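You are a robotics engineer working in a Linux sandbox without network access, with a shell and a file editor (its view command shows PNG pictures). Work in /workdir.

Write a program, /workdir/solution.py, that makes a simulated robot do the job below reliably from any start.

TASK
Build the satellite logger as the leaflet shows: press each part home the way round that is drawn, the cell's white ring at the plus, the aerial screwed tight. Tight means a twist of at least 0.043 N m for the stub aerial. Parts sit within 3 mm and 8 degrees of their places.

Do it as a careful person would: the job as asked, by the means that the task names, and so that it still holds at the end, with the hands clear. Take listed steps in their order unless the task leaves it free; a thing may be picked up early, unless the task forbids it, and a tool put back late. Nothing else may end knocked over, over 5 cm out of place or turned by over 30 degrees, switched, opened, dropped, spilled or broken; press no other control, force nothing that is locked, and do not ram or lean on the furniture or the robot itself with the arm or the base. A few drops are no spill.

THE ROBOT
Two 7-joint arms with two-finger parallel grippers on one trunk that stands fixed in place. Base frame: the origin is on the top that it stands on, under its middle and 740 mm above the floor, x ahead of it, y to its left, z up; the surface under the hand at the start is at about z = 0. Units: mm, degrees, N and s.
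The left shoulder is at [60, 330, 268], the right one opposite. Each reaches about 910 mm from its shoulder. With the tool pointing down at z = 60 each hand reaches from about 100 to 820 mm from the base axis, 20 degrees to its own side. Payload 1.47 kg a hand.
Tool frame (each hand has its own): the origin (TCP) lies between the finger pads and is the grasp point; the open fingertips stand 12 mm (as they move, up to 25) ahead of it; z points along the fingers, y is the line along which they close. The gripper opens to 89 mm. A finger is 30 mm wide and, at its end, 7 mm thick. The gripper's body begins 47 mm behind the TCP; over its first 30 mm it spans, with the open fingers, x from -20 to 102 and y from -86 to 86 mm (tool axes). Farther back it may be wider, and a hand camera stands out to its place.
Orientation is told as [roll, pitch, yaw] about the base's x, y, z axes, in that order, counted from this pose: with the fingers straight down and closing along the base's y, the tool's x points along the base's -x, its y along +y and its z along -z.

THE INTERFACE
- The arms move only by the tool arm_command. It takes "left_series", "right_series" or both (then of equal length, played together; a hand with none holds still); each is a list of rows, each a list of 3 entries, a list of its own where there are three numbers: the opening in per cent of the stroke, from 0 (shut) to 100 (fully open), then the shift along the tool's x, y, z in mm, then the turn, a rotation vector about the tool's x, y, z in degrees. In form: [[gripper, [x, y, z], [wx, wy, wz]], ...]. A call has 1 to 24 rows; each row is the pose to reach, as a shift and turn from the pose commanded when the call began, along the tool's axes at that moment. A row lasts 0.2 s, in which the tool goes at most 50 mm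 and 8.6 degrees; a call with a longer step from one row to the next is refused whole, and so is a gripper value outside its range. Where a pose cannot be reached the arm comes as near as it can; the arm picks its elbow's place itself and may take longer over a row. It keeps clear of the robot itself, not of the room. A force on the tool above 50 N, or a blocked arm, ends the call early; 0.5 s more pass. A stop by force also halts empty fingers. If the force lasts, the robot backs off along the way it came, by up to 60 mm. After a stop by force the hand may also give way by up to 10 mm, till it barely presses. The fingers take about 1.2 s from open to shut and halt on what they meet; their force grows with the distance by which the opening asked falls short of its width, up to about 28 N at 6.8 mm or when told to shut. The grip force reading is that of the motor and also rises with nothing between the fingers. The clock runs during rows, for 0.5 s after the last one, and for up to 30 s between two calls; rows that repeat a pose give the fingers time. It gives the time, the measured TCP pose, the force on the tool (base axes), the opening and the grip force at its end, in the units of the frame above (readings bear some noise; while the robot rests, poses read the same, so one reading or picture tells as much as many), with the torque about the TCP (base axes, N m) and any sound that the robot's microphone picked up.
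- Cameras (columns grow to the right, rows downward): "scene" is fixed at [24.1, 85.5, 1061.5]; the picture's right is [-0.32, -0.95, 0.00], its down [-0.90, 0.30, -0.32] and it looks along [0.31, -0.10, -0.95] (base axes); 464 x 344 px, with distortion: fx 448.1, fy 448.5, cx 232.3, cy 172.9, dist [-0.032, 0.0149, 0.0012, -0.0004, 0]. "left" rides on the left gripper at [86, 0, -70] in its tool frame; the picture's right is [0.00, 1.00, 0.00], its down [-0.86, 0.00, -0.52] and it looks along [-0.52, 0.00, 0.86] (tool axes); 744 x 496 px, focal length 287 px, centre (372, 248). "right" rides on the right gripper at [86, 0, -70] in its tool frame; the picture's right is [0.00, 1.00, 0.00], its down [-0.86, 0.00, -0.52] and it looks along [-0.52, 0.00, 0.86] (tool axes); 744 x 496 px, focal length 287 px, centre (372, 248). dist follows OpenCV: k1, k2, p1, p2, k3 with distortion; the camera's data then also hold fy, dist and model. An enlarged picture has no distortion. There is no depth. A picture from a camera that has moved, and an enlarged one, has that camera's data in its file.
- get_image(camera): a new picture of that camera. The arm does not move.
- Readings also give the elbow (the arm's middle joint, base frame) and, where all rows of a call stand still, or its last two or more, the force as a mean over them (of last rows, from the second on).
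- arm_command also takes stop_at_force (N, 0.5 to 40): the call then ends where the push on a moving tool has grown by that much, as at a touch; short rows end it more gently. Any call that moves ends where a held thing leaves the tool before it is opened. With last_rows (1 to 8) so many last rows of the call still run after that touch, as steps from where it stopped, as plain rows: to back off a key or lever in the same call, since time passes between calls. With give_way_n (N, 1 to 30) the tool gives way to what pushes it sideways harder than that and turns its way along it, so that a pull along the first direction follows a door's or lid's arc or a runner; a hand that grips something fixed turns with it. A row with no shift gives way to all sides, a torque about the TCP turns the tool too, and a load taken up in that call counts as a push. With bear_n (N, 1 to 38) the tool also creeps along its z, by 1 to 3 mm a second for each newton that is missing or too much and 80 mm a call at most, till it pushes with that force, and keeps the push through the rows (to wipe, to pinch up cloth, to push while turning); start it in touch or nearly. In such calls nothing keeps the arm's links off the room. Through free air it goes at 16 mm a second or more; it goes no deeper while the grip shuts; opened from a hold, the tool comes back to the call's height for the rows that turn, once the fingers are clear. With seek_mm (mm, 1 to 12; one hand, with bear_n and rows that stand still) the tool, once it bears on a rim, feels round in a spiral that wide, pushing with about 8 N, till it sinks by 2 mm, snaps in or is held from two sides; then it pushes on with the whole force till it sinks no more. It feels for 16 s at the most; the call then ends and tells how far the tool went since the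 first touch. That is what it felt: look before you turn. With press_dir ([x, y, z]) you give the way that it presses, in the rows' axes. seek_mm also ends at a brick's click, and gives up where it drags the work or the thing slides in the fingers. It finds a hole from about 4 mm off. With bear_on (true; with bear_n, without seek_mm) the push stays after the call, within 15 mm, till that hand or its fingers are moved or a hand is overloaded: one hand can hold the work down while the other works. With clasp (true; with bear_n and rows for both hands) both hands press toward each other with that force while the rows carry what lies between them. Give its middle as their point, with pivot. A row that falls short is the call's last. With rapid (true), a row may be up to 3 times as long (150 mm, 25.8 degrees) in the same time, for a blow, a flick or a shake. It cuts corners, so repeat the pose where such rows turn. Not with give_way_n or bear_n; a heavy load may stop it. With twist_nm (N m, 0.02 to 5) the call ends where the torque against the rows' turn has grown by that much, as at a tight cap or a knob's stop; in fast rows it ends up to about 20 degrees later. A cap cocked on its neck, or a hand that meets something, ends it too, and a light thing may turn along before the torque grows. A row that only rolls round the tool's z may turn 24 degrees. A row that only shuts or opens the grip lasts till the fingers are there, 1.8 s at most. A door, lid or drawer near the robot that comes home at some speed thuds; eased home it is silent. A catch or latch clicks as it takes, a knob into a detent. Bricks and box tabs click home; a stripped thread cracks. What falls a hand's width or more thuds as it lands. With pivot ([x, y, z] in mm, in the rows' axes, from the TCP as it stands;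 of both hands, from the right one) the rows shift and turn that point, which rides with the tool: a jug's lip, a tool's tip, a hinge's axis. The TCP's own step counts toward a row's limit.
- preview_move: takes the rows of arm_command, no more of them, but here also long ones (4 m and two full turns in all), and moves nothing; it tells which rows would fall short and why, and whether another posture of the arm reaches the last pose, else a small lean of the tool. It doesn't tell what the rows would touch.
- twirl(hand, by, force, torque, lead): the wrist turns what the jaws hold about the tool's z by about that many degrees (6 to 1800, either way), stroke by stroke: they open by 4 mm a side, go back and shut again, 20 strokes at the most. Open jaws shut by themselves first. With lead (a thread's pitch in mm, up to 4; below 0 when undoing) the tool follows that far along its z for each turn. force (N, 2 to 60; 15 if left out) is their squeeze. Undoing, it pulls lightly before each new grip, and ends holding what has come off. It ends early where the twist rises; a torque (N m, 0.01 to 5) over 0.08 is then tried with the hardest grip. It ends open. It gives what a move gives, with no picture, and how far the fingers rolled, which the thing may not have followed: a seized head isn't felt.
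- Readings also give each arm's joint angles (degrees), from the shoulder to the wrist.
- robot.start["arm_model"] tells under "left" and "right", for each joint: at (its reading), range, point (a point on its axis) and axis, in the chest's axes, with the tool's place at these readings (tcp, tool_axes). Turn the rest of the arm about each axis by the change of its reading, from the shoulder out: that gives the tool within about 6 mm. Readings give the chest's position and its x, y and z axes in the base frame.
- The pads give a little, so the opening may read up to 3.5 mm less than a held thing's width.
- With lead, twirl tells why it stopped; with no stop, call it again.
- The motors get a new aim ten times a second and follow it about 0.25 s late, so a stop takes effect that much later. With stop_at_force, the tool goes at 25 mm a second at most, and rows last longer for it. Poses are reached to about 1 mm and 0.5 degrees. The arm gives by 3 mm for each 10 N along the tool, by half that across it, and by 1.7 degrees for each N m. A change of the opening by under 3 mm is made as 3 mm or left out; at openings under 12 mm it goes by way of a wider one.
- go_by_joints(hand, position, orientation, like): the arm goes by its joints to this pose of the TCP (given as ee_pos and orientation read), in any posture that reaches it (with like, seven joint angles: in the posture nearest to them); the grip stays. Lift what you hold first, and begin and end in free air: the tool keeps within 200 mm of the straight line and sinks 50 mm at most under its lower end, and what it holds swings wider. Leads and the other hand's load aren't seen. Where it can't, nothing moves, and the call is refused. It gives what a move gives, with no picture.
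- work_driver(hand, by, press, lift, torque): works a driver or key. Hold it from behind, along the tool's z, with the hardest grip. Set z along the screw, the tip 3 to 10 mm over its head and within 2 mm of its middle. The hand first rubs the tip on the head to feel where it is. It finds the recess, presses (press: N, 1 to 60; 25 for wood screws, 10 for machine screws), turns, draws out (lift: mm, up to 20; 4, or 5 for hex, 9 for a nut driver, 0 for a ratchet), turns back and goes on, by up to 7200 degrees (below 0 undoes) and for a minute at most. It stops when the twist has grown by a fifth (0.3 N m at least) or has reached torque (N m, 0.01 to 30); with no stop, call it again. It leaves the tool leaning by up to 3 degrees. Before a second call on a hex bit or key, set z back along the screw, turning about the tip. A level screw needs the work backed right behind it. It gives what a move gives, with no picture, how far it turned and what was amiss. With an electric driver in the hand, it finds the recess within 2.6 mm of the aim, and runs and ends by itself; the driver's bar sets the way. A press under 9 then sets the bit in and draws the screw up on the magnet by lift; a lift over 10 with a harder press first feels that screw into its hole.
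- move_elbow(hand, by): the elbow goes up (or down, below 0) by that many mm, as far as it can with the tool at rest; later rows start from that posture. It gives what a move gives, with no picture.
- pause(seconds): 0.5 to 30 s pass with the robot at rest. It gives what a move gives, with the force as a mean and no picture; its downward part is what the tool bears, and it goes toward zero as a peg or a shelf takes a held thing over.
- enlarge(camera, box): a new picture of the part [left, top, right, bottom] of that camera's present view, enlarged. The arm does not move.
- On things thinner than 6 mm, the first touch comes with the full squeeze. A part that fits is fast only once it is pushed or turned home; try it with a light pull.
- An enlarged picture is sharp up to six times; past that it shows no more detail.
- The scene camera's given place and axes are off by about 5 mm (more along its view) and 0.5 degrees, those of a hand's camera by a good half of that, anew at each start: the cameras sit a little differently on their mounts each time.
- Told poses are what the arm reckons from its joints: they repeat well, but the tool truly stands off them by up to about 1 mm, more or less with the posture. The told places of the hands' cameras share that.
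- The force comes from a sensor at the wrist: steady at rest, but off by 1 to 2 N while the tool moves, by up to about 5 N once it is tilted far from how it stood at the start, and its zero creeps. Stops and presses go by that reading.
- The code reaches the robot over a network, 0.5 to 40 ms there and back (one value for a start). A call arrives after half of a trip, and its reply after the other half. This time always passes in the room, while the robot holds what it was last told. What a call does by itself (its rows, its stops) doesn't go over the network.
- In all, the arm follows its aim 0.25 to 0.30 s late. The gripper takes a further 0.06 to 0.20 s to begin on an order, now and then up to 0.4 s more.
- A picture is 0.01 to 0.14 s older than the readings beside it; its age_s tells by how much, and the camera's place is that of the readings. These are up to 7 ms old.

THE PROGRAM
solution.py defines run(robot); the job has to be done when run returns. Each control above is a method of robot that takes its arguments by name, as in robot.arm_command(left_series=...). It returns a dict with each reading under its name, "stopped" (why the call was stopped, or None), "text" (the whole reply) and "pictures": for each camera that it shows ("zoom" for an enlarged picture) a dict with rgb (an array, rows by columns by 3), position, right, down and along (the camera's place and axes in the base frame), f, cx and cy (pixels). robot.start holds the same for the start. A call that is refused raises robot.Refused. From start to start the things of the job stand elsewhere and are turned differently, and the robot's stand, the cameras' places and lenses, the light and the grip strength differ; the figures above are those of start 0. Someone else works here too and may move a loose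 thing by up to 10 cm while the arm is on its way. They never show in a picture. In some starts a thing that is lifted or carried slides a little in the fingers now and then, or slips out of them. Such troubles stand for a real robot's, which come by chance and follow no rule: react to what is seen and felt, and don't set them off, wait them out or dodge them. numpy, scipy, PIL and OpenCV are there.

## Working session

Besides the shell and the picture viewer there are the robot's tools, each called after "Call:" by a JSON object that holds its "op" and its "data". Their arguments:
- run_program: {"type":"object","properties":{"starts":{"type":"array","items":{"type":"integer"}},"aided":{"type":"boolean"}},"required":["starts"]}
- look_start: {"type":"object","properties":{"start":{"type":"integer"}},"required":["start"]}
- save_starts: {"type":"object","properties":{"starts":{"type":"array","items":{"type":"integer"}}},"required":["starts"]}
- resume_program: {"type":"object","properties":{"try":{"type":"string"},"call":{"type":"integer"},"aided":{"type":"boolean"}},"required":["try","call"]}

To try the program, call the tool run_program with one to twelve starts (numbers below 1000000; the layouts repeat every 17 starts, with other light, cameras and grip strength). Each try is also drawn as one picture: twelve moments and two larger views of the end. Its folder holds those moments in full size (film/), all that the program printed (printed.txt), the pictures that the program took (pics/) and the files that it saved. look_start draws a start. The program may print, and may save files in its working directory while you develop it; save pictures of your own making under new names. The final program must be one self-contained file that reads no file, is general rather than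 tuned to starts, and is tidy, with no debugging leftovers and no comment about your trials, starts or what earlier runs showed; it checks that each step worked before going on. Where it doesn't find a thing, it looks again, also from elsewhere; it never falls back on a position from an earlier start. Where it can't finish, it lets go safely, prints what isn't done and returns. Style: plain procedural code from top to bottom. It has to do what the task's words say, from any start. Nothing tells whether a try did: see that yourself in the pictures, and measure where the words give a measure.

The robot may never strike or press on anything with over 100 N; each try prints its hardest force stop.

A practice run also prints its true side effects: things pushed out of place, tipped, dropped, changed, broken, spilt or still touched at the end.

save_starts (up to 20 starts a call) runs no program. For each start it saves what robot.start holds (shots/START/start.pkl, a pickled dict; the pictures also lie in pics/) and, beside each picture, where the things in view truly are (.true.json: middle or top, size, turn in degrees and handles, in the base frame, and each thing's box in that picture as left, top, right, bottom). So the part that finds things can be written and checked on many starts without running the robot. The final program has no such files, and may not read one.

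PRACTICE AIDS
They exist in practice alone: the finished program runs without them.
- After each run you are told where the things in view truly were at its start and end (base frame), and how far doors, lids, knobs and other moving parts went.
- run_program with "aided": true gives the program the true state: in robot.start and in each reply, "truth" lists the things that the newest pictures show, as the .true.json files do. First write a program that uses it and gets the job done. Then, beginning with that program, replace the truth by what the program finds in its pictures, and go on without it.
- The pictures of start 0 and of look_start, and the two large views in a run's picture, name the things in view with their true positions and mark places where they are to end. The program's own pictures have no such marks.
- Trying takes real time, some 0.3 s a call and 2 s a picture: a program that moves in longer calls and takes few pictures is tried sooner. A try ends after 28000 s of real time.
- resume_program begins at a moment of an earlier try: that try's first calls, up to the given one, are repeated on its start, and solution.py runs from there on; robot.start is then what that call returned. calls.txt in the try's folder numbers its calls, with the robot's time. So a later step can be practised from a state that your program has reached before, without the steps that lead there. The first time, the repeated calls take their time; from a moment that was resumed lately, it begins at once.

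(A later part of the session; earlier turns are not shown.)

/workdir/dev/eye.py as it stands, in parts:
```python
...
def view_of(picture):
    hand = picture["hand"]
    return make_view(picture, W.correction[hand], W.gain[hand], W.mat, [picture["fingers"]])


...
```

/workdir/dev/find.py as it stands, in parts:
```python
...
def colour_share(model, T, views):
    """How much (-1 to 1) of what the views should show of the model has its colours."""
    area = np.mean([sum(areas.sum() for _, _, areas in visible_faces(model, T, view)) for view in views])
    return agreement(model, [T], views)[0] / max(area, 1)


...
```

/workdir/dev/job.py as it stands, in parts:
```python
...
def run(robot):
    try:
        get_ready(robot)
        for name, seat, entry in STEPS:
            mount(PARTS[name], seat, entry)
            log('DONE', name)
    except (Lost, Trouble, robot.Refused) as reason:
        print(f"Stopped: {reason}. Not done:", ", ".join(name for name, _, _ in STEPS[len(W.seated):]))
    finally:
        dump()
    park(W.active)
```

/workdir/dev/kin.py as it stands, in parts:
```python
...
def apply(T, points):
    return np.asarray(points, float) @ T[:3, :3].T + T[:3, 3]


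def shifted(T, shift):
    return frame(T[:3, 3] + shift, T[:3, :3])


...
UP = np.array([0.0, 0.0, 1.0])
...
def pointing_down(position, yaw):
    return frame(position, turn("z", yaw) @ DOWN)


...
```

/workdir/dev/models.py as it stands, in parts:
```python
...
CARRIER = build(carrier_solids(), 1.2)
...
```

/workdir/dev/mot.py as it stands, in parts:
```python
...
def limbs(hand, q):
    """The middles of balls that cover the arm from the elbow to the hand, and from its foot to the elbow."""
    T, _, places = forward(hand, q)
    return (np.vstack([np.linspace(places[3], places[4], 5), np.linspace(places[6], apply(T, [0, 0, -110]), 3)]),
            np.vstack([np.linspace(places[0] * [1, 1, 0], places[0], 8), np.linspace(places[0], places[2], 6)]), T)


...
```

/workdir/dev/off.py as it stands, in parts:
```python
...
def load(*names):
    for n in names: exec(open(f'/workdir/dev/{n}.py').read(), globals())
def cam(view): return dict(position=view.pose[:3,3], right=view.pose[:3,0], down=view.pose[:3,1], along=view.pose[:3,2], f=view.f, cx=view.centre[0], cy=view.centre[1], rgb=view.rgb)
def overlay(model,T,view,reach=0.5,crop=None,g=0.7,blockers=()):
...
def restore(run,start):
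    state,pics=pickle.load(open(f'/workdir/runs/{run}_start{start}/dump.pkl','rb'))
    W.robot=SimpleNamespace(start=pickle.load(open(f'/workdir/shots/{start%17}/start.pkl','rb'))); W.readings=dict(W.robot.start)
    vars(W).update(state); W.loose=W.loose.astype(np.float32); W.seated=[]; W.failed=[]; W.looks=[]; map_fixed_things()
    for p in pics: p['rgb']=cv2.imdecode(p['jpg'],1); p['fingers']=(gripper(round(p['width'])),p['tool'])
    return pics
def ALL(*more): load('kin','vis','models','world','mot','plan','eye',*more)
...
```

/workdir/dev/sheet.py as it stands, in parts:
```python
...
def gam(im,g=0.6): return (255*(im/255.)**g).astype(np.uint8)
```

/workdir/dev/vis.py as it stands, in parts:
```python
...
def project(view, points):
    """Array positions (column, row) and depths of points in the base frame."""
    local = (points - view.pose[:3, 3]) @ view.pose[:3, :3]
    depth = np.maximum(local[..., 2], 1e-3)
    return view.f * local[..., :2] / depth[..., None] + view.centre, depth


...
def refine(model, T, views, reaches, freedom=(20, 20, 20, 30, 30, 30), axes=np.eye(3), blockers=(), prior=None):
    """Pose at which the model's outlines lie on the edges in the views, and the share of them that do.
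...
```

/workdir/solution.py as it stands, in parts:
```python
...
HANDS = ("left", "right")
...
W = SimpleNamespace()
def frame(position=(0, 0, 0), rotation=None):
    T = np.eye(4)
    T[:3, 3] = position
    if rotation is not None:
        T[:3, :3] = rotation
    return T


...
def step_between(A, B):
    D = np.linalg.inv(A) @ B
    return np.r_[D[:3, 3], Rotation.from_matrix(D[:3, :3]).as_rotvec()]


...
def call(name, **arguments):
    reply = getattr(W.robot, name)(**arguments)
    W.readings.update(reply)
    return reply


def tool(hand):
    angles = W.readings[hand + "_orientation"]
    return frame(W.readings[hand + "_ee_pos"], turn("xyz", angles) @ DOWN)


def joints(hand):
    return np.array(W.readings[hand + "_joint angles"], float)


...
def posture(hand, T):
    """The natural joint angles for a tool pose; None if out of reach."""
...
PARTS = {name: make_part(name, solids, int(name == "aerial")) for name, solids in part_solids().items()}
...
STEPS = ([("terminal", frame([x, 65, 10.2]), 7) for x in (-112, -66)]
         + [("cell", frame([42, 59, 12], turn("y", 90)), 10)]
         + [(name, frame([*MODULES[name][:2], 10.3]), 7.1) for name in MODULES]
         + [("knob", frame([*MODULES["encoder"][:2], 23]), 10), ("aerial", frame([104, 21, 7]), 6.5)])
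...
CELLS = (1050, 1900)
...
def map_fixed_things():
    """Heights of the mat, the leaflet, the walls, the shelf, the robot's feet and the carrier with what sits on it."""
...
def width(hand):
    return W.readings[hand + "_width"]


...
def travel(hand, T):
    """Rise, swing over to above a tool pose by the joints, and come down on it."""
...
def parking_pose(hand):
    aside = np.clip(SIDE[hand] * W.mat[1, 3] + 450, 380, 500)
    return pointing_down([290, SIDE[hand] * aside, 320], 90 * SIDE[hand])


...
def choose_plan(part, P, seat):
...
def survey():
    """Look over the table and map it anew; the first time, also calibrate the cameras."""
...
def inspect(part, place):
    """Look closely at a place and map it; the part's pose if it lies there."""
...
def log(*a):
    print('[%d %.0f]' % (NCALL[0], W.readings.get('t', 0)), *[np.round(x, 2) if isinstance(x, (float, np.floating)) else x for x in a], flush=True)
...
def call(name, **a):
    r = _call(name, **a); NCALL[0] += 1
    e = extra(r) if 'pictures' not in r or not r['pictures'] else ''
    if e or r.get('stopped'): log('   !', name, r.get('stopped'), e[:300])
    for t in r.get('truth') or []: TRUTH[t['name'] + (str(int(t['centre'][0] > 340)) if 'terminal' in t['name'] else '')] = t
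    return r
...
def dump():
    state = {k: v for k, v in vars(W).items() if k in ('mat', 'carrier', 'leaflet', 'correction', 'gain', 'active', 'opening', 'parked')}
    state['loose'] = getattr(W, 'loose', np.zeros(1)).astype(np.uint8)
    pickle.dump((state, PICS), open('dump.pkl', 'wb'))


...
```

View /workdir/runs/023_start18/film.png

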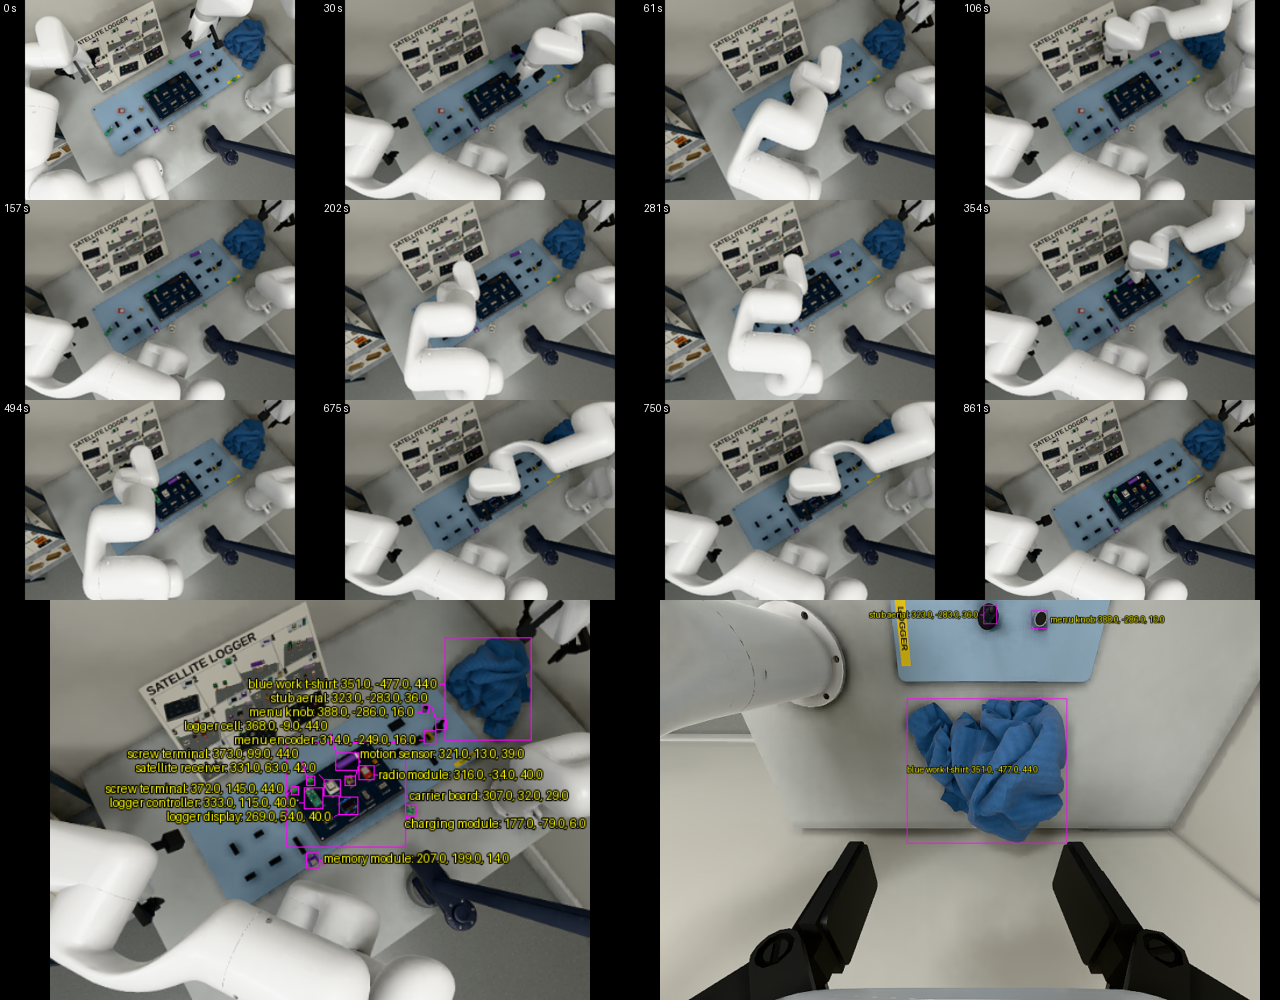

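```bash
cd /workdir; cat > tmp/mk.py <<'E'
import sys, pickle, numpy as np
args=sys.argv[1:]; state=''
if args and args[0].startswith('runs/'):
    name,_,done=args.pop(0).partition(':')
    st=pickle.load(open(f'/workdir/{name}/dump.pkl','rb'))[0]; st.pop('loose'); st.pop('seated',0)
    np.set_printoptions(precision=6,threshold=100000)
    state='\narray=np.array\nSTATE='+repr(st)+f'\nDONE={done or 0}\n'
names=['kin','vis','models','world','mot','plan','eye']+args
open('/workdir/solution.py','w').write(''.join(open(f'/workdir/dev/{n}.py').read() for n in names)+state)
E
cat > dev/res.py <<'E'

def restore_state(robot):
    W.robot, W.readings = robot, dict(robot.start)
    vars(W).update(STATE); W.loose = np.zeros(CELLS, np.float32); W.failed, W.looks, W.taken = [], [], []
    W.seated = [(PARTS[n], s) for n, s, _ in STEPS[:DONE]]
    W.calibrated, W.surveys = list(HANDS), 0
    W.opening = {h: width(h) for h in HANDS}
    W.active = min(HANDS, key=lambda h: -np.linalg.norm(tool(h)[:3, 3] - parking_pose(h)[:3, 3]))
    map_fixed_things()

def get_ready(robot):
    restore_state(robot)
    survey()
E
sed -i 's/for name, seat, entry in STEPS:$/for name, seat, entry in STEPS[len(W.seated):]:/' dev/job.py
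cat > dev/t11.py <<'E'

def run(robot):
    restore_state(robot)
    h = 'right'
    log(st('left'), joints('left'), st('right'), joints('right'))
    part = PARTS['memory']
    P = inspect(part, np.array([205., 198, 14]))
    plan = choose_plan(part, P, W.carrier @ STEPS[8][1])
    T = plan.start @ plan.grasp @ frame([0, 0, -22])
    log(plan.hand, T, posture(plan.hand, T))
    try: travel(plan.hand, T)
    except Trouble as e: log(e)
    step = step_between(tool(h), T)
    r = call('preview_move', right_series=[[50, list(step[:3]), list(np.degrees(step[3:]))]])
    log(r['text'])
E
python3 tmp/mk.py runs/023_start18:8 find dbg job res t11
```

```text
(no output)
```

Call:
{"op": "resume_program", "data": {"try": "runs/023_start18", "call": 441, "aided": true}}

```text
start 18: the program crashed; ended at 632 s after 6 calls; force stops 0; side effects: none; picture: runs/024_start18/film.png
truly, at the start (base frame, mm): carrier board middle [308.0, 32.0, 29.0], turned -90.0 degrees; logger controller middle [326.0, 397.0, 14.0], turned -155.0 degrees; logger display middle [253.0, 277.0, 18.0], turned -90.0 degrees; satellite receiver middle [170.0, 130.0, 8.0], turned 47.0 degrees; motion sensor middle [333.0, 207.0, 18.0], turned -90.0 degrees; memory module middle [208.0, 199.0, 14.0], turned 90.0 degrees; radio module middle [382.0, 295.0, 15.0], turned 144.0 degrees; charging module middle [177.0, -79.0, 6.0], turned -143.0 degrees; menu encoder middle [314.0, -249.0, 16.0], turned -91.0 degrees; screw terminal middle [476.0, -66.0, 15.0], turned -60.0 degrees; screw terminal middle [206.0, -294.0, 15.0], turned 121.0 degrees; menu knob middle [388.0, -286.0, 16.0], turned 94.0 degrees; stub aerial middle [323.0, -283.0, 36.0], turned -90.0 degrees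; logger cell middle [441.0, -208.0, 17.0], turned -98.0 degrees; leaflet middle [621.0, 123.0, 133.0], turned -90.0 degrees; logger work board middle [338.0, 32.0, 9.0], turned -90.0 degrees
truly, at the end (base frame, mm): carrier board middle [308.0, 32.0, 29.0], turned -90.0 degrees; logger controller middle [334.0, 114.0, 40.0], turned -89.0 degrees; logger display middle [269.0, 54.0, 40.0], turned -90.0 degrees; satellite receiver middle [331.0, 62.0, 42.0], turned -90.0 degrees; motion sensor middle [322.0, 12.0, 40.0], turned -90.0 degrees; memory module middle [207.0, 199.0, 14.0], turned 90.0 degrees; radio module middle [316.0, -34.0, 40.0], turned -89.0 degrees; charging module middle [177.0, -79.0, 6.0], turned -143.0 degrees; menu encoder middle [314.0, -249.0, 16.0], turned -91.0 degrees; screw terminal middle [373.0, 147.0, 47.0], turned -90.0 degrees; screw terminal middle [373.0, 98.0, 45.0], turned -89.0 degrees; menu knob middle [388.0, -286.0, 16.0], turned 94.0 degrees; stub aerial middle [323.0, -283.0, 36.0], turned -90.0 degrees; logger cell middle [368.0, -10.0, 44.0], turned -89.0 degrees; logger work board middle [338.0, 32.0, 9.0], turned -90.0 degrees; leaflet middle [621.0, 123.0, 133.0], turned -90.0 degrees
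[0 625] p [290.3 482.9 320.1] f [ 0.2  0.1 -0.5] tq [-0.01, 0.03, -0.01] w 88.8 [ -34.2  -40.1    0.4  136.2    0.3   83.9 -124. ] p [265.8  51.   81.9] f [ 0.5 -0.1 -0.4] tq [0.01, 0.08, -0.01] w 39.9 [ 60.7   6.9   1.  135.4  -0.5  37.9  61.9]
[5 632]    REFUSED go_by_joints it found no way there; nothing moved {'position': array([201., 205., 148.]), 'like': array([ 75.,  20.,  -0., 104.,   0.,  56., -45.])} [ 60.5  22.9   4.1 100.3  -1.9  57.1 -54.9]
Traceback (most recent call last):
  File "solution.py", line 1582, in run
    P = inspect(part, np.array([205., 198, 14]))
  File "solution.py", line 1278, in inspect
    views = look_closely(ground + 10 * UP, 50)
  File "solution.py", line 1056, in look_closely
    travel(hand, T)
    ~~~~~~^^^^^^^^^
  File "solution.py", line 815, in travel
    raise Trouble("stopped on the way")
<run_path>.Trouble: stopped on the way
```

```bash
cd /workdir; cat > dev/t11.py <<'E'

def run(robot):
    restore_state(robot)
    h = 'right'
    travel(h, pointing_down([300, 100, 150], 180))
    out = []
    for pos, yaw in [((201, 205, 148), -60), ((201, 205, 148), 30), ((201, 205, 148), 120), ((202, 298, 148), 120), ((202, 298, 40), 120),((202, 298, 250), 120)]:
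        T = pointing_down(pos, yaw)
        step = step_between(tool(h), T)
        r = call('preview_move', right_series=[[50, list(step[:3]), list(np.degrees(step[3:]))]])
        log(pos, yaw, {k: v for k, v in r.items() if k not in ('pictures', 'truth')})
E
python3 tmp/mk.py runs/023_start18:8 find dbg job res t11
```

```text
(no output)
```

Call:
{"op": "resume_program", "data": {"try": "runs/023_start18", "call": 441, "aided": true}}

```text
start 18: the program ran to its end; ended at 627 s after 8 calls; force stops 0; side effects: none; picture: runs/025_start18/film.png
truly, at the start (base frame, mm): carrier board middle [308.0, 32.0, 29.0], turned -90.0 degrees; logger controller middle [326.0, 397.0, 14.0], turned -155.0 degrees; logger display middle [253.0, 277.0, 18.0], turned -90.0 degrees; satellite receiver middle [170.0, 130.0, 8.0], turned 47.0 degrees; motion sensor middle [333.0, 207.0, 18.0], turned -90.0 degrees; memory module middle [208.0, 199.0, 14.0], turned 90.0 degrees; radio module middle [382.0, 295.0, 15.0], turned 144.0 degrees; charging module middle [177.0, -79.0, 6.0], turned -143.0 degrees; menu encoder middle [314.0, -249.0, 16.0], turned -91.0 degrees; screw terminal middle [476.0, -66.0, 15.0], turned -60.0 degrees; screw terminal middle [206.0, -294.0, 15.0], turned 121.0 degrees; menu knob middle [388.0, -286.0, 16.0], turned 94.0 degrees; stub aerial middle [323.0, -283.0, 36.0], turned -90.0 degrees; logger cell middle [441.0, -208.0, 17.0], turned -98.0 degrees; leaflet middle [621.0, 123.0, 133.0], turned -90.0 degrees; logger work board middle [338.0, 32.0, 9.0], turned -90.0 degrees
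truly, at the end (base frame, mm): carrier board middle [308.0, 32.0, 29.0], turned -90.0 degrees; logger controller middle [334.0, 114.0, 40.0], turned -89.0 degrees; logger display middle [269.0, 54.0, 40.0], turned -90.0 degrees; satellite receiver middle [331.0, 62.0, 42.0], turned -90.0 degrees; motion sensor middle [322.0, 12.0, 40.0], turned -90.0 degrees; memory module middle [207.0, 199.0, 14.0], turned 90.0 degrees; radio module middle [316.0, -34.0, 40.0], turned -89.0 degrees; charging module middle [177.0, -79.0, 6.0], turned -143.0 degrees; menu encoder middle [314.0, -249.0, 16.0], turned -91.0 degrees; screw terminal middle [373.0, 147.0, 47.0], turned -90.0 degrees; screw terminal middle [373.0, 98.0, 45.0], turned -89.0 degrees; menu knob middle [388.0, -286.0, 16.0], turned 94.0 degrees; stub aerial middle [323.0, -283.0, 36.0], turned -90.0 degrees; logger cell middle [368.0, -10.0, 44.0], turned -89.0 degrees; logger work board middle [338.0, 32.0, 9.0], turned -90.0 degrees; leaflet middle [621.0, 123.0, 133.0], turned -90.0 degrees
y 6.0 mm and 5.0 degrees; no clear posture reaches the last pose from here; it does with the tool turned by [-7.0, 1
[3 627] (201, 205, 148) -60 {'stopped': None, 'text': 'right hand would fall short: row 1 (row 1: the arm would meet the other arm; short by 6.0 mm and 5.0 degrees; no clear posture reaches the last pose from here; it does with the tool turned by [-7.0, 13.0, 0.0] degrees about the base axes)', 'right hand would fall short': 'row 1 (row 1: the arm would meet the other arm; short by 6.0 mm and 5.0 degrees; no clear posture reaches the last pose from here; it does with the tool turned by [-7.0, 13.0, 0.0] degrees about the base axes)'}
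[4 627]    ! preview_move None right hand would fall short: row 1 (row 1: the arm would meet the robot's body; short by 16.0 mm and 17.0 degrees; another posture of the arm reaches the last pose)
[4 627] (201, 205, 148) 30 {'stopped': None, 'text': "right hand would fall short: row 1 (row 1: the arm would meet the robot's body; short by 16.0 mm and 17.0 degrees; another posture of the arm reaches the last pose)", 'right hand would fall short': "row 1 (row 1: the arm would meet the robot's body; short by 16.0 mm and 17.0 degrees; another posture of the arm reaches the last pose)"}
[5 627]    ! preview_move None every row is in reach
[5 627] (201, 205, 148) 120 {'stopped': None, 'text': 'every row is in reach', 'every row is in reach': ''}
[6 627]    ! preview_move None every row is in reach
[6 627] (202, 298, 148) 120 {'stopped': None, 'text': 'every row is in reach', 'every row is in reach': ''}
[7 627]    ! preview_move None every row is in reach
[7 627] (202, 298, 40) 120 {'stopped': None, 'text': 'every row is in reach', 'every row is in reach': ''}
[8 627]    ! preview_move None right hand would fall short: row 1 (row 1: the arm would meet the other arm; short by 25.0 mm and 6.0 degrees; no clear posture reaches the last pose from here; it does with the tool turned by [26.0, 
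[8 627] (202, 298, 250) 120 {'stopped': None, 'text': 'right hand would fall short: row 1 (row 1: the arm would meet the other arm; short by 25.0 mm and 6.0 degrees; no clear posture reaches the last pose from here; it does with the tool turned by [26.0, 15.0, 0.0] degrees about the base axes)', 'right hand would fall short': 'row 1 (row 1: the arm would meet the other arm; short by 25.0 mm and 6.0 degrees; no clear posture reaches the last pose from here; it does with the tool turned by [26.0, 15.0, 0.0] degrees about the base axes)'}
```

```bash
cd /workdir; cat > tmp/r2.py <<'E'
exec(open('dev/off.py').read()); ALL('find')
from PIL import Image
ims=[]
for run,start,calls in (('023',19,(123,126)),('023',17,(118,121))):
    pics=restore(run,start)
    part=PARTS['terminal']; seat=STEPS[0][1]
    for p in pics:
        if p['call'] in calls:
            v=view_of(p); goal=W.carrier@seat
            T,sh=refine(CARRIER,W.carrier,[v],(2, 2, 1.5, 1, 0.6, 0.6), (2, 2, 0.7, 0.1, 0.1, 1),blockers=[(part,goal)])
            goal=T@seat
            for lift in (0,2.5,5):
                P,share=refine(part, shifted(goal, lift * UP), [v], (2, 1.5, 1, 0.6, 0.6), (0.4, 0.4, 4, 2, 2, 2))
                print(p['call'],lift,step_between(goal,P)[:3],share,colour_share(part,P,[v]))
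            ims+=[cv2.resize(gam(v.rgb,0.7),(600,400)),overlay(part,goal,v,crop=20)]
Image.fromarray(np.vstack([np.hstack(ims[i:i+2]) for i in range(0,8,2)])).save('tmp/o.png')
E
python3 tmp/r2.py
```

```text
123 0 [ 0.13 -0.18  0.7 ] 0.5536560860187764 0.8227536806489281
123 2.5 [ 0.11 -0.18  0.72] 0.551436935366872 0.8226014106066803
123 5 [ 0.04 -0.25  4.52] 0.2899459319185802 0.5805011666478229
126 0 [ 0.05 -0.24  1.83] 0.14250981704055657 0.6559103441883993
126 2.5 [ 0.02 -0.26  2.18] 0.19232763424668245 0.6580431193299283
126 5 [ 0.   -0.27  2.33] 0.1910976599014131 0.6541846009602912
118 0 [ 0.06 -0.    0.63] 0.620699838134103 0.3509872828402056
118 2.5 [ 0.04 -0.    0.66] 0.6205206424656033 0.35139986995600986
118 5 [-0.01 -0.08  5.12] 0.3194788931213838 0.1680105563083076
121 0 [ 0.04 -0.15  0.74] 0.7878299541282474 0.8353711990253891
121 2.5 [ 0.02 -0.15  0.78] 0.7779208391794624 0.834670279386106
121 5 [ 0.15 -0.22  6.74] 0.45873077890472586 0.5212685769757468
```

View /workdir/tmp/o.png

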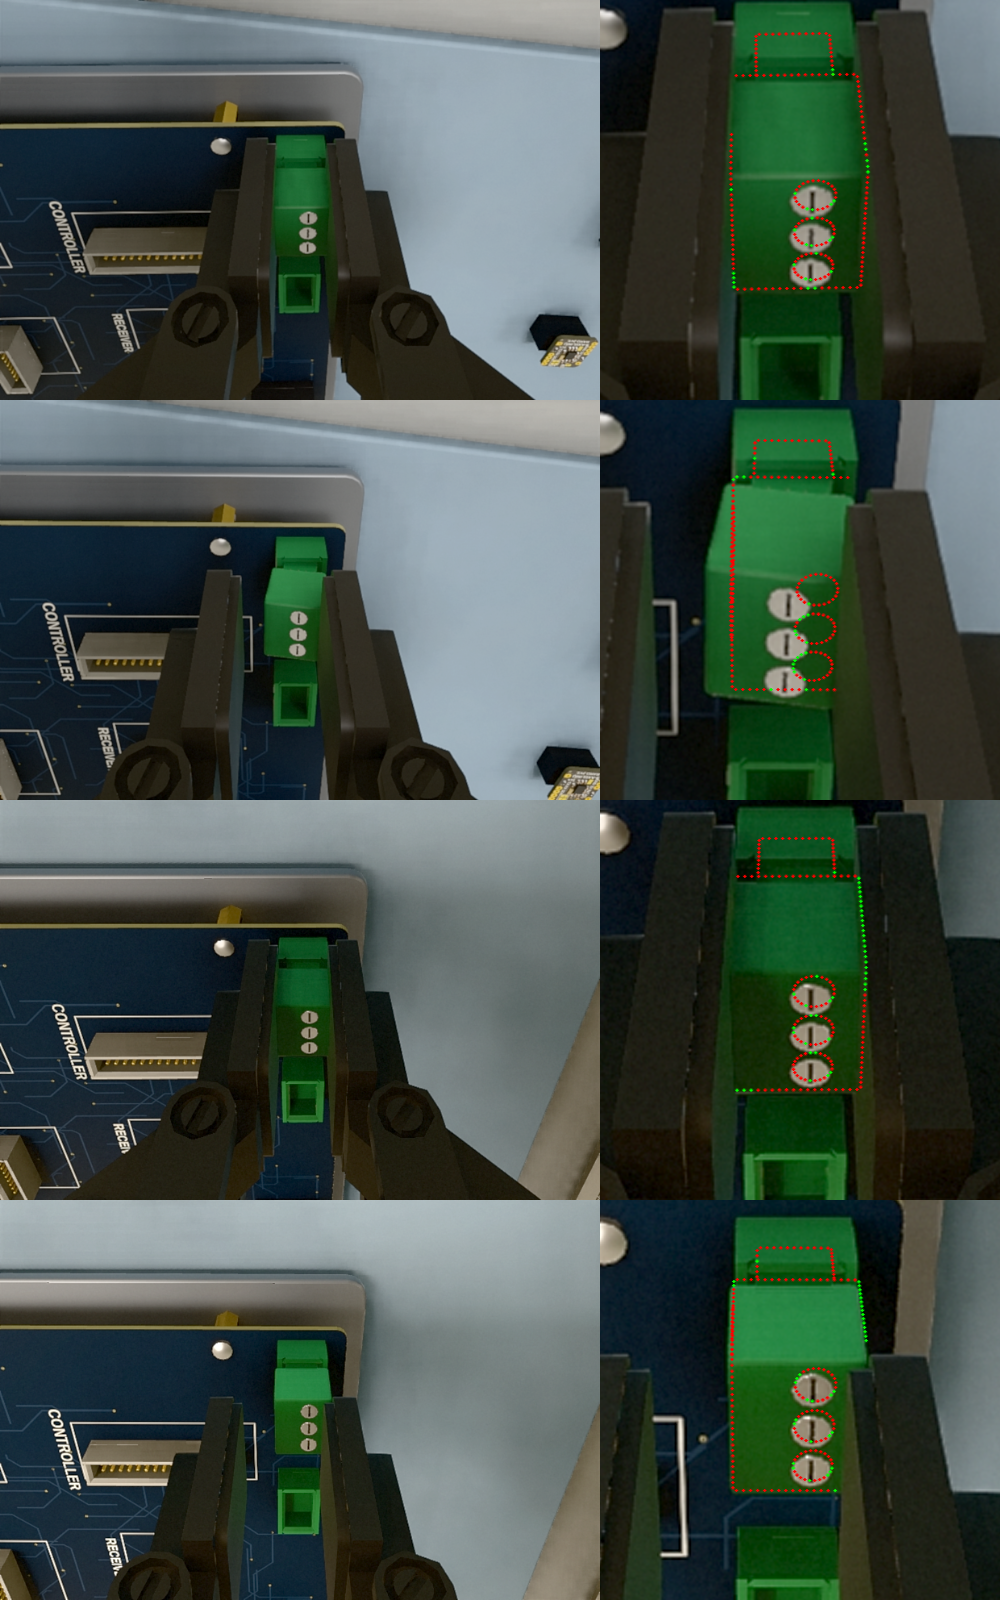

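```bash
cd /workdir; for s in 17 18; do grep -E 'press|DONE|snap|gap' runs/023_start$s/printed.txt | cut -c1-100 | head -120; echo; done
```

```text
[103 160]   press [-0.3 -0.4  6.3] [ 0.2 -0.2  0.3]
[104 161]   press [-0.3 -0.4  4.1] [-1.3 -1.6  3.4]
[105 161]   press [-0.3 -0.4  4.1] [-3.2 -3.9  8.9]
[106 162]   press [-0.3 -0.5  4.1] [-3.9 -5.  13.8]
[107 163]   press [ 0.1 -0.9 -0.1] [-0.7 -2.7 10.9]
[108 164]   press [ 0.1 -0.9 -0.1] [-2.6 -4.3 15.4]
[109 164]   press [ 0.1 -0.9 -0.1] [-3.5 -4.6 20.4]
[110 165]   press [ 0.1 -0.9 -0.2] [-4.5 -5.9 25.8]
[111 166]   press [-0.  -0.9 -0.3] [-5.4 -5.5 30.6]
[112 167]   press [-0.  -0.8 -0.4] [-5.4 -6.6 35.2]
[113 168]   press [-0.  -0.8 -0.4] [-5.9 -7.7 40.5]
[114 168]   press [-0.  -0.9 -0.4] [-4.5 -4.9 42.2]
[118 171] gap [ 0.  -0.   0.7  1.1  0.9 -0.5] 0.62
[121 173] gap [ 0.  -0.1  0.7  0.6  0.1  0.5] 0.79
[121 173] DONE terminal
[187 270]   press [-0.8  0.4  6.1] [-0.2  0.4  0.4]
[188 271]   press [ 0.5 -0.   4.3] [-1.5 -1.   3. ]
[189 272]   press [ 0.6 -0.1  4.3] [-3.9 -3.3  9.3]
[190 272]   press [ 0.5 -0.1  4.2] [-4.9 -5.1 14.9]
[191 273]   press [ 0.5 -0.2  4.2] [-4.9 -6.3 20.4]
[192 274]   press [ 0.4 -0.4  4.1] [-4.2 -4.6 24.7]
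[193 275]   press [ 0.4 -0.4  4. ] [-4.9 -5.8 30.2]
[194 275]   press [ 0.4 -0.4  4. ] [-6.  -7.1 35.6]
[195 276]   press [ 0.1 -0.4  3.5] [-7.  -7.1 39.7]
[196 277]   press [ 0.1 -0.4  3. ] [-4.6 -5.6 39.6]
[197 278]   press [ 0.1 -0.6  2.5] [-4.4 -3.5 40.7]
[198 278]    ! arm_command None heard: snap
[198 278]   press [-0.4 -1.  -6.2] [ 0.4  2.3 26.8]
[204 283] gap [-0.  -0.  -0.5  0.5  0.3 -0. ] 0.75
[204 283] DONE terminal
[230 322]   press [0.2 0.3 9.4] [-0.2 -0.3 -0.1]
[231 323]   press [0.5 0.2 6.9] [ 0.2 -0.7  2.5]
[232 324]   press [0.5 0.1 5.8] [-1.5 -1.2  6.6]
[233 325]   press [0.2 0.1 2.7] [ 0.1 -0.4  4.4]
[234 325]    ! arm_command None heard: snap
[234 325]   press [ 0.3 -0.1  1. ] [-1.7 -2.4 10.1]
[238 328] gap [-0.9  0.1 -0.1  0.   0.5 -0. ] 0.8
[238 328] DONE cell

[110 180]   press [-0.4  0.4  5.9] [-0.3  0.2 -0.2]
[111 180]   press [0.2 0.2 4.3] [-1.7  1.5  4.3]
[112 181]   press [0.4 0.3 4.2] [-4.2  3.   9.8]
[113 182]   press [0.6 0.5 4. ] [-5.   4.  15.5]
[114 183]   press [0.7 0.6 4. ] [-5.4  6.4 22.5]
[115 184]   press [0.9 0.9 3.6] [-5.9  4.1 27. ]
[116 184]   press [0.9 0.9 3.5] [-6.7  5.9 34.2]
[117 185]   press [0.9 0.9 3.4] [-9.   5.  40.1]
[118 186]   press [0.6 1.3 3. ] [-6.8  3.3 40.2]
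[119 186]   press [0.7 1.1 1.9] [-5.7  2.5 39.7]
[120 187]    ! arm_command None heard: snap
[120 187]   press [-0.4  1.7 -5.2] [ 1.4  1.2 27. ]
[126 192] gap [-0.   0.  -0.4  0.4 -0.2 -0.2] 0.71
[126 192] DONE terminal
[187 282]   press [0.2 0.5 5.7] [ 0.   0.2 -0.1]
[188 283]   press [ 0.2 -0.5  5.1] [-1.6  1.9  5.1]
[189 284]   press [ 0.2 -0.4  5.1] [-4.3  4.2 12.5]
[190 284]   press [ 0.2 -0.4  5. ] [-5.7  5.2 18.3]
[191 285]   press [0.1 0.  4.2] [-5.2  3.7 22.1]
[192 286]   press [-0.   0.1  4.2] [-5.3  5.1 26.9]
[193 287]   press [-0.   0.1  4.2] [-6.2  6.1 33. ]
[194 288]   press [-0.   0.1  4.1] [-8.5  5.2 38.7]
[195 288]   press [0.1 0.2 3.4] [-6.9  4.5 40.3]
[196 289]   press [-0.   0.3  2.4] [-5.6  3.8 40.7]
[197 290]    ! arm_command None heard: snap
[197 290]   press [-0.6  0.8 -4.4] [ 0.7 -0.5 26.5]
[203 294] gap [-0.  -0.  -0.5  0.4 -0.  -0.1] 0.69
[203 294] DONE terminal
[234 338]   press [0.2 0.1 9.1] [0.1 0.  0.2]
[235 338]   press [0.2 0.  6.7] [-0.2 -1.3  3.2]
[236 339]   press [ 0.7 -0.4  5.9] [-0.9 -1.   6.3]
[237 340]   press [ 0.4 -0.2  2.9] [-1.2 -1.1  5.7]
[238 340]    ! arm_command None heard: snap
[238 340]   press [ 0.2 -0.3  0.2] [-1.3 -1.1  6.6]
[242 343] gap [-0.3  0.2 -0.1 -0.1  0.6  0.4] 0.8
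[242 343] DONE cell
[269 389]   press [-1.   0.2  6.6] [-2.4 -0.2  1.7]
[270 390]   press [-1.   0.3  5.7] [-2.  -1.9  4.9]
[271 390]   press [-1.1  0.5  5.1] [-3.4 -4.   9.3]
[272 391]   press [-1.1  0.5  4.6] [-3.5 -4.2 13.7]
[273 392]   press [-1.   0.1  3.4] [-4.  -4.6 17.2]
[274 393]   press [-1.1  0.2  2.7] [-4.3 -4.9 20.7]
[275 393]   press [-1.1  0.1  2.2] [-4.9 -5.9 25. ]
[276 394]    ! arm_command None heard: snap
[276 394]   press [-1.1 -0.  -1.3] [-3.2 -3.4 23.1]
[282 399] gap [-0.  -0.   0.3  1.3  0.2 -0.2] 0.68
[282 399] DONE receiver
[313 454]   press [0.3 0.2 6.8] [-0.1  0.9  2.2]
[314 454]   press [-0.   0.1  5.5] [-1.2  1.   5. ]
[315 455]   press [-0.1 -0.   4.3] [-3.4  2.7 10.5]
[316 456]   press [0.1 0.1 3.4] [-3.8  3.3 14.6]
[317 457]    ! arm_command None heard: snap
[317 457]   press [-0.   0.1  0.1] [-1.5  1.8 12.3]
[321 459] gap [-0.2  0.3  0.5  0.3 -0.7  0.4] 0.69
[321 459] DONE controller
[350 504]   press [-0.2 -1.4  6.8] [ 0.7 -2.4  1.2]
[351 505]   press [-0.4 -1.3  4.8] [-2.2  0.   5.7]
[352 506]   press [-0.4 -1.3  4.3] [-2.5  1.5  9.9]
[353 506]   press [-0.2 -1.5  3. ] [-3.   2.3 13.2]
[354 507]   press [-0.3 -1.3  2.1] [-3.2  3.6 17.7]
[355 508]    ! arm_command None heard: snap
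[355 508]   press [-0.1 -1.3 -1.1] [-0.5  1.6 15.2]
[360 512] gap [-0.2 -0.1  0.6  0.3  0.7  0.7] 0.87
[360 512] DONE radio
[391 559]   press [0.3 0.3 6.6] [-0.9  2.   2.9]
[392 559]   press [0.1 0.4 5.6] [-2.4  2.8  6.5]
[393 560]   press [0.1 0.4 5.1] [-2.3  3.7 11.2]
[394 561]   press [0.1 0.4 3.9] [-3.7  5.  16. ]
[395 562]   press [0.1 0.4 2.7] [-4.5  4.8 20.3]
[396 562]    ! arm_command None heard: snap
[396 562]   press [-0.1  0.5 -0.1] [-2.9  2.9 18.2]
[401 566] gap [-0.1 -0.   0.3 -0.3 -0.7 -0. ] 0.75
[401 566] DONE sensor
[431 617]   press [-0.5  0.2  6.8] [-1.9 -1.   1.9]
[432 618]   press [-0.5  0.3  5.4] [-2.6 -2.6  5.5]
[433 619]   press [-0.5  0.2  4.9] [-2.6 -3.3  9.4]
[434 620]   press [-0.5  0.2  3.9] [-3.7 -5.  13.3]
[435 620]   press [-0.6 -0.1  3.4] [-3.9 -5.8 18.2]
[436 621]    ! arm_command None heard: snap
[436 621]   press [-0.8 -0.2 -0.3] [-1.5 -2.6 15.3]
[441 624] gap [-0.  -0.2  0.4  1.   1.2 -0.7] 0.78
[441 624] DONE display
```

```bash
cd /workdir; cat > tmp/r3.py <<'E'
exec(open('dev/off.py').read()); ALL('find')
from PIL import Image
ims=[]
def crop(v,pt,r,g=0.6):
    c,d=project(v,np.array(pt,float)); s=200/(r*v.f/d)
    M=np.array([[s,0,200-s*c[0]],[0,s,200-s*c[1]]]); return cv2.warpAffine(gam(v.rgb,g),M,(400,400),flags=cv2.INTER_CUBIC)
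for run,start,calls,pt in (('023',19,(46,48,50),(380,163,14)),('023',18,(49,51,53),(474.6,-67,14)),('023',17,(43,45,47),(445.7,-216.6,14))):
    pics=restore(run,start)
    print([p['call'] for p in pics][:40])
    sel=[p for p in pics if p['point'] is not None and np.linalg.norm(p['point']-pt)<15][:4]
    ims+=[crop(view_of(p),pt,16) for p in sel]
for start,calls in ((19,(102,126)),(18,(104,126))):
    pics=restore('023',start)
    for p in pics:
        if p['call'] in calls: ims.append(crop(view_of(p),apply(W.carrier,[-90,65,9]),36))
Image.fromarray(np.vstack([np.hstack(ims[i:i+4]) for i in range(0,16,4)])).save('tmp/o.png')
E
python3 tmp/r3.py
```

```text
[7, 9, 11, 13, 19, 21, 23, 25, 28, 30, 32, 36, 38, 40, 46, 48, 50, 55, 65, 82, 84, 86, 90, 102, 123, 126, 135, 137, 139, 142, 144, 146, 148, 154, 156, 158, 160, 168, 170, 172]
[11, 13, 15, 17, 23, 25, 27, 29, 32, 34, 36, 42, 44, 46, 49, 51, 53, 58, 72, 84, 86, 88, 94, 104, 126, 131, 133, 135, 140, 150, 164, 166, 168, 172, 181, 203, 208, 210, 212, 216]
[7, 9, 11, 13, 19, 21, 23, 25, 28, 30, 32, 36, 38, 40, 43, 45, 47, 52, 63, 77, 79, 81, 85, 97, 118, 121, 125, 127, 129, 133, 146, 160, 162, 164, 169, 181, 204, 209, 211, 213]
```

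View /workdir/tmp/o.png

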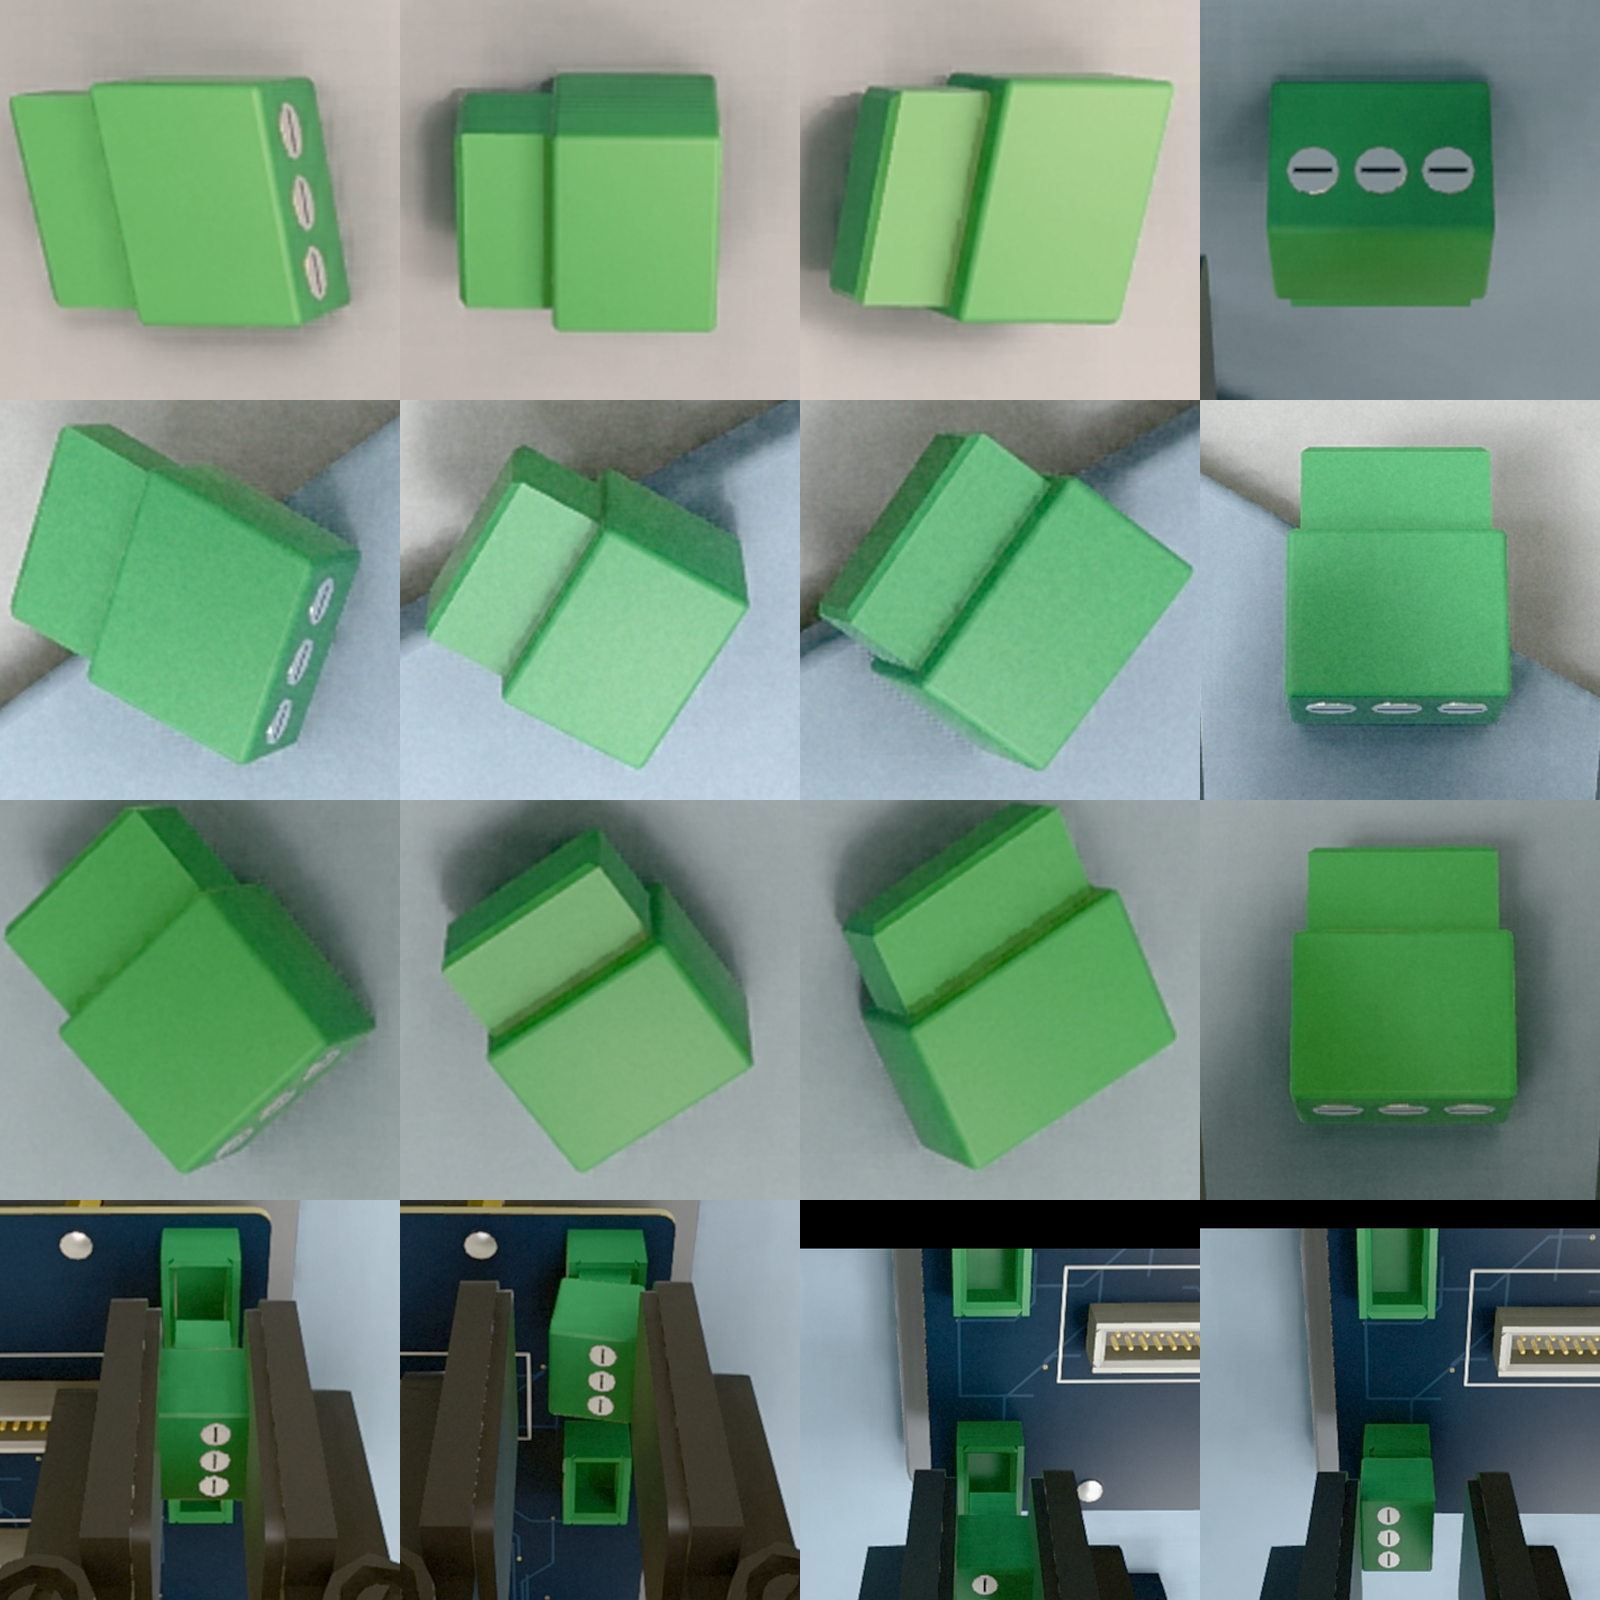

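```bash
cd /workdir
cat > tmp/r4.py <<'E'
exec(open('dev/off.py').read()); ALL('find')
pics=restore('023',17)
targets=[posture('right',pointing_down([x,y,z],yaw)) for x,y in ((202,298),(200,200),(170,130),(220,380),(300,300)) for z in (130,170,220) for yaw in (160,)]
for pos in ((290,390,320),(290,500,320),(290,390,480),(290,500,480),(330,420,520),(250,520,520),(300,480,600)):
    q=posture('left',pointing_down(pos,90)); o,i,T=limbs('left',q)
    d=[cdist(np.vstack([limbs('right',t)[0],limbs('right',t)[2][:3,3]]),np.vstack([o,T[:3,3]])).min() for t in targets if t is not None]
    print(pos,np.round(q),np.round(o[0]),np.round(d))
print([np.round(np.array(pickle.load(open(f'shots/{s}/start.pkl','rb')).get('left_ee_pos'))) for s in range(3)])
import json,glob
for s in range(17):
    t=json.load(open(glob.glob(f'shots/{s}/pics/*scene*.true.json')[0])) if glob.glob(f'shots/{s}/pics/*scene*.true.json') else json.load(open(glob.glob(f'shots/{s}/**/*scene*.true.json',recursive=True)[0]))
    t=t if isinstance(t,list) else t.get('things',t)
    print(s,[(x['name'][:8],x.get('centre') or x.get('middle')) for x in t if x['name'] in ('logger work board','carrier board')])
E
python3 tmp/r4.py
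```

```text
(290, 390, 320) [ -15.  -48.    0.  140.   -0.   88. -105.] [-118.  284.  502.] [134. 128. 128. 214. 211. 211. 289. 286. 284.  99.  91.  91.]
(290, 500, 320) [ -36.  -38.    0.  135.   -0.   83. -126.] [-52. 247. 531.] [224. 208. 180. 288. 267. 248. 320. 302. 284. 204. 200. 201.]
(290, 390, 480) [ -15.  -37.    0.  106.   -0.  110. -105.] [-68. 297. 535.] [222. 205. 168. 290. 265. 238. 350. 328. 307. 192. 174. 143.]
(290, 500, 480) [ -36.  -29.    0.  101.   -0.  107. -126.] [-15. 274. 551.] [270. 246. 212. 301. 280. 259. 326. 306. 288. 283. 257. 229.]
(330, 420, 520) [ -18.  -24.    0.   90.   -0.  114. -108.] [ -9. 307. 557.] [278. 254. 218. 318. 297. 277. 349. 330. 312. 246. 225. 195.]
(250, 520, 520) [ -45.  -27.    0.   92.   -0.  115. -135.] [ -1. 269. 553.] [260. 235. 210. 290. 268. 246. 316. 296. 276. 317. 302. 271.]
(300, 480, 600) [ -32.  -11.    0.   60.   -0.  130. -122.] [ 57. 328. 566.] [251. 223. 193. 303. 280. 257. 345. 325. 301. 304. 280. 258.]
[array([425., 183., 272.]), array([398., 236., 341.]), array([460., 483., 267.])]
0 [('carrier ', [308.0, -68.0, 29.0]), ('logger w', [338.0, -68.0, 9.0])]
1 [('carrier ', [308.0, 32.0, 29.0]), ('logger w', [338.0, 32.0, 9.0])]
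2 [('carrier ', [347.0, 23.0, 29.0]), ('logger w', [338.0, 32.0, 9.0])]
3 [('carrier ', [326.0, -60.0, 29.0]), ('logger w', [338.0, -68.0, 9.0])]
4 [('carrier ', [358.0, -22.0, 29.0]), ('logger w', [338.0, -68.0, 9.0])]
5 [('carrier ', [308.0, -68.0, 29.0]), ('logger w', [338.0, -68.0, 9.0])]
6 [('carrier ', [308.0, 32.0, 29.0]), ('logger w', [338.0, 32.0, 9.0])]
7 [('carrier ', [308.0, -168.0, 29.0])]
8 [('carrier ', [258.0, 82.0, 29.0]), ('logger w', [288.0, 82.0, 9.0])]
9 [('carrier ', [308.0, -68.0, 29.0]), ('logger w', [338.0, -68.0, 9.0])]
10 [('carrier ', [308.0, -18.0, 29.0]), ('logger w', [338.0, -18.0, 9.0])]
11 [('carrier ', [317.0, -101.0, 29.0]), ('logger w', [338.0, -68.0, 9.0])]
12 [('carrier ', [308.0, 82.0, 29.0]), ('logger w', [338.0, 82.0, 9.0])]
13 [('carrier ', [258.0, -18.0, 29.0]), ('logger w', [288.0, -18.0, 9.0])]
14 [('carrier ', [308.0, -168.0, 29.0]), ('logger w', [338.0, -168.0, 9.0])]
15 [('carrier ', [308.0, 32.0, 29.0]), ('logger w', [338.0, 32.0, 9.0])]
16 [('carrier ', [349.0, 72.0, 29.0]), ('logger w', [338.0, 32.0, 9.0])]
```

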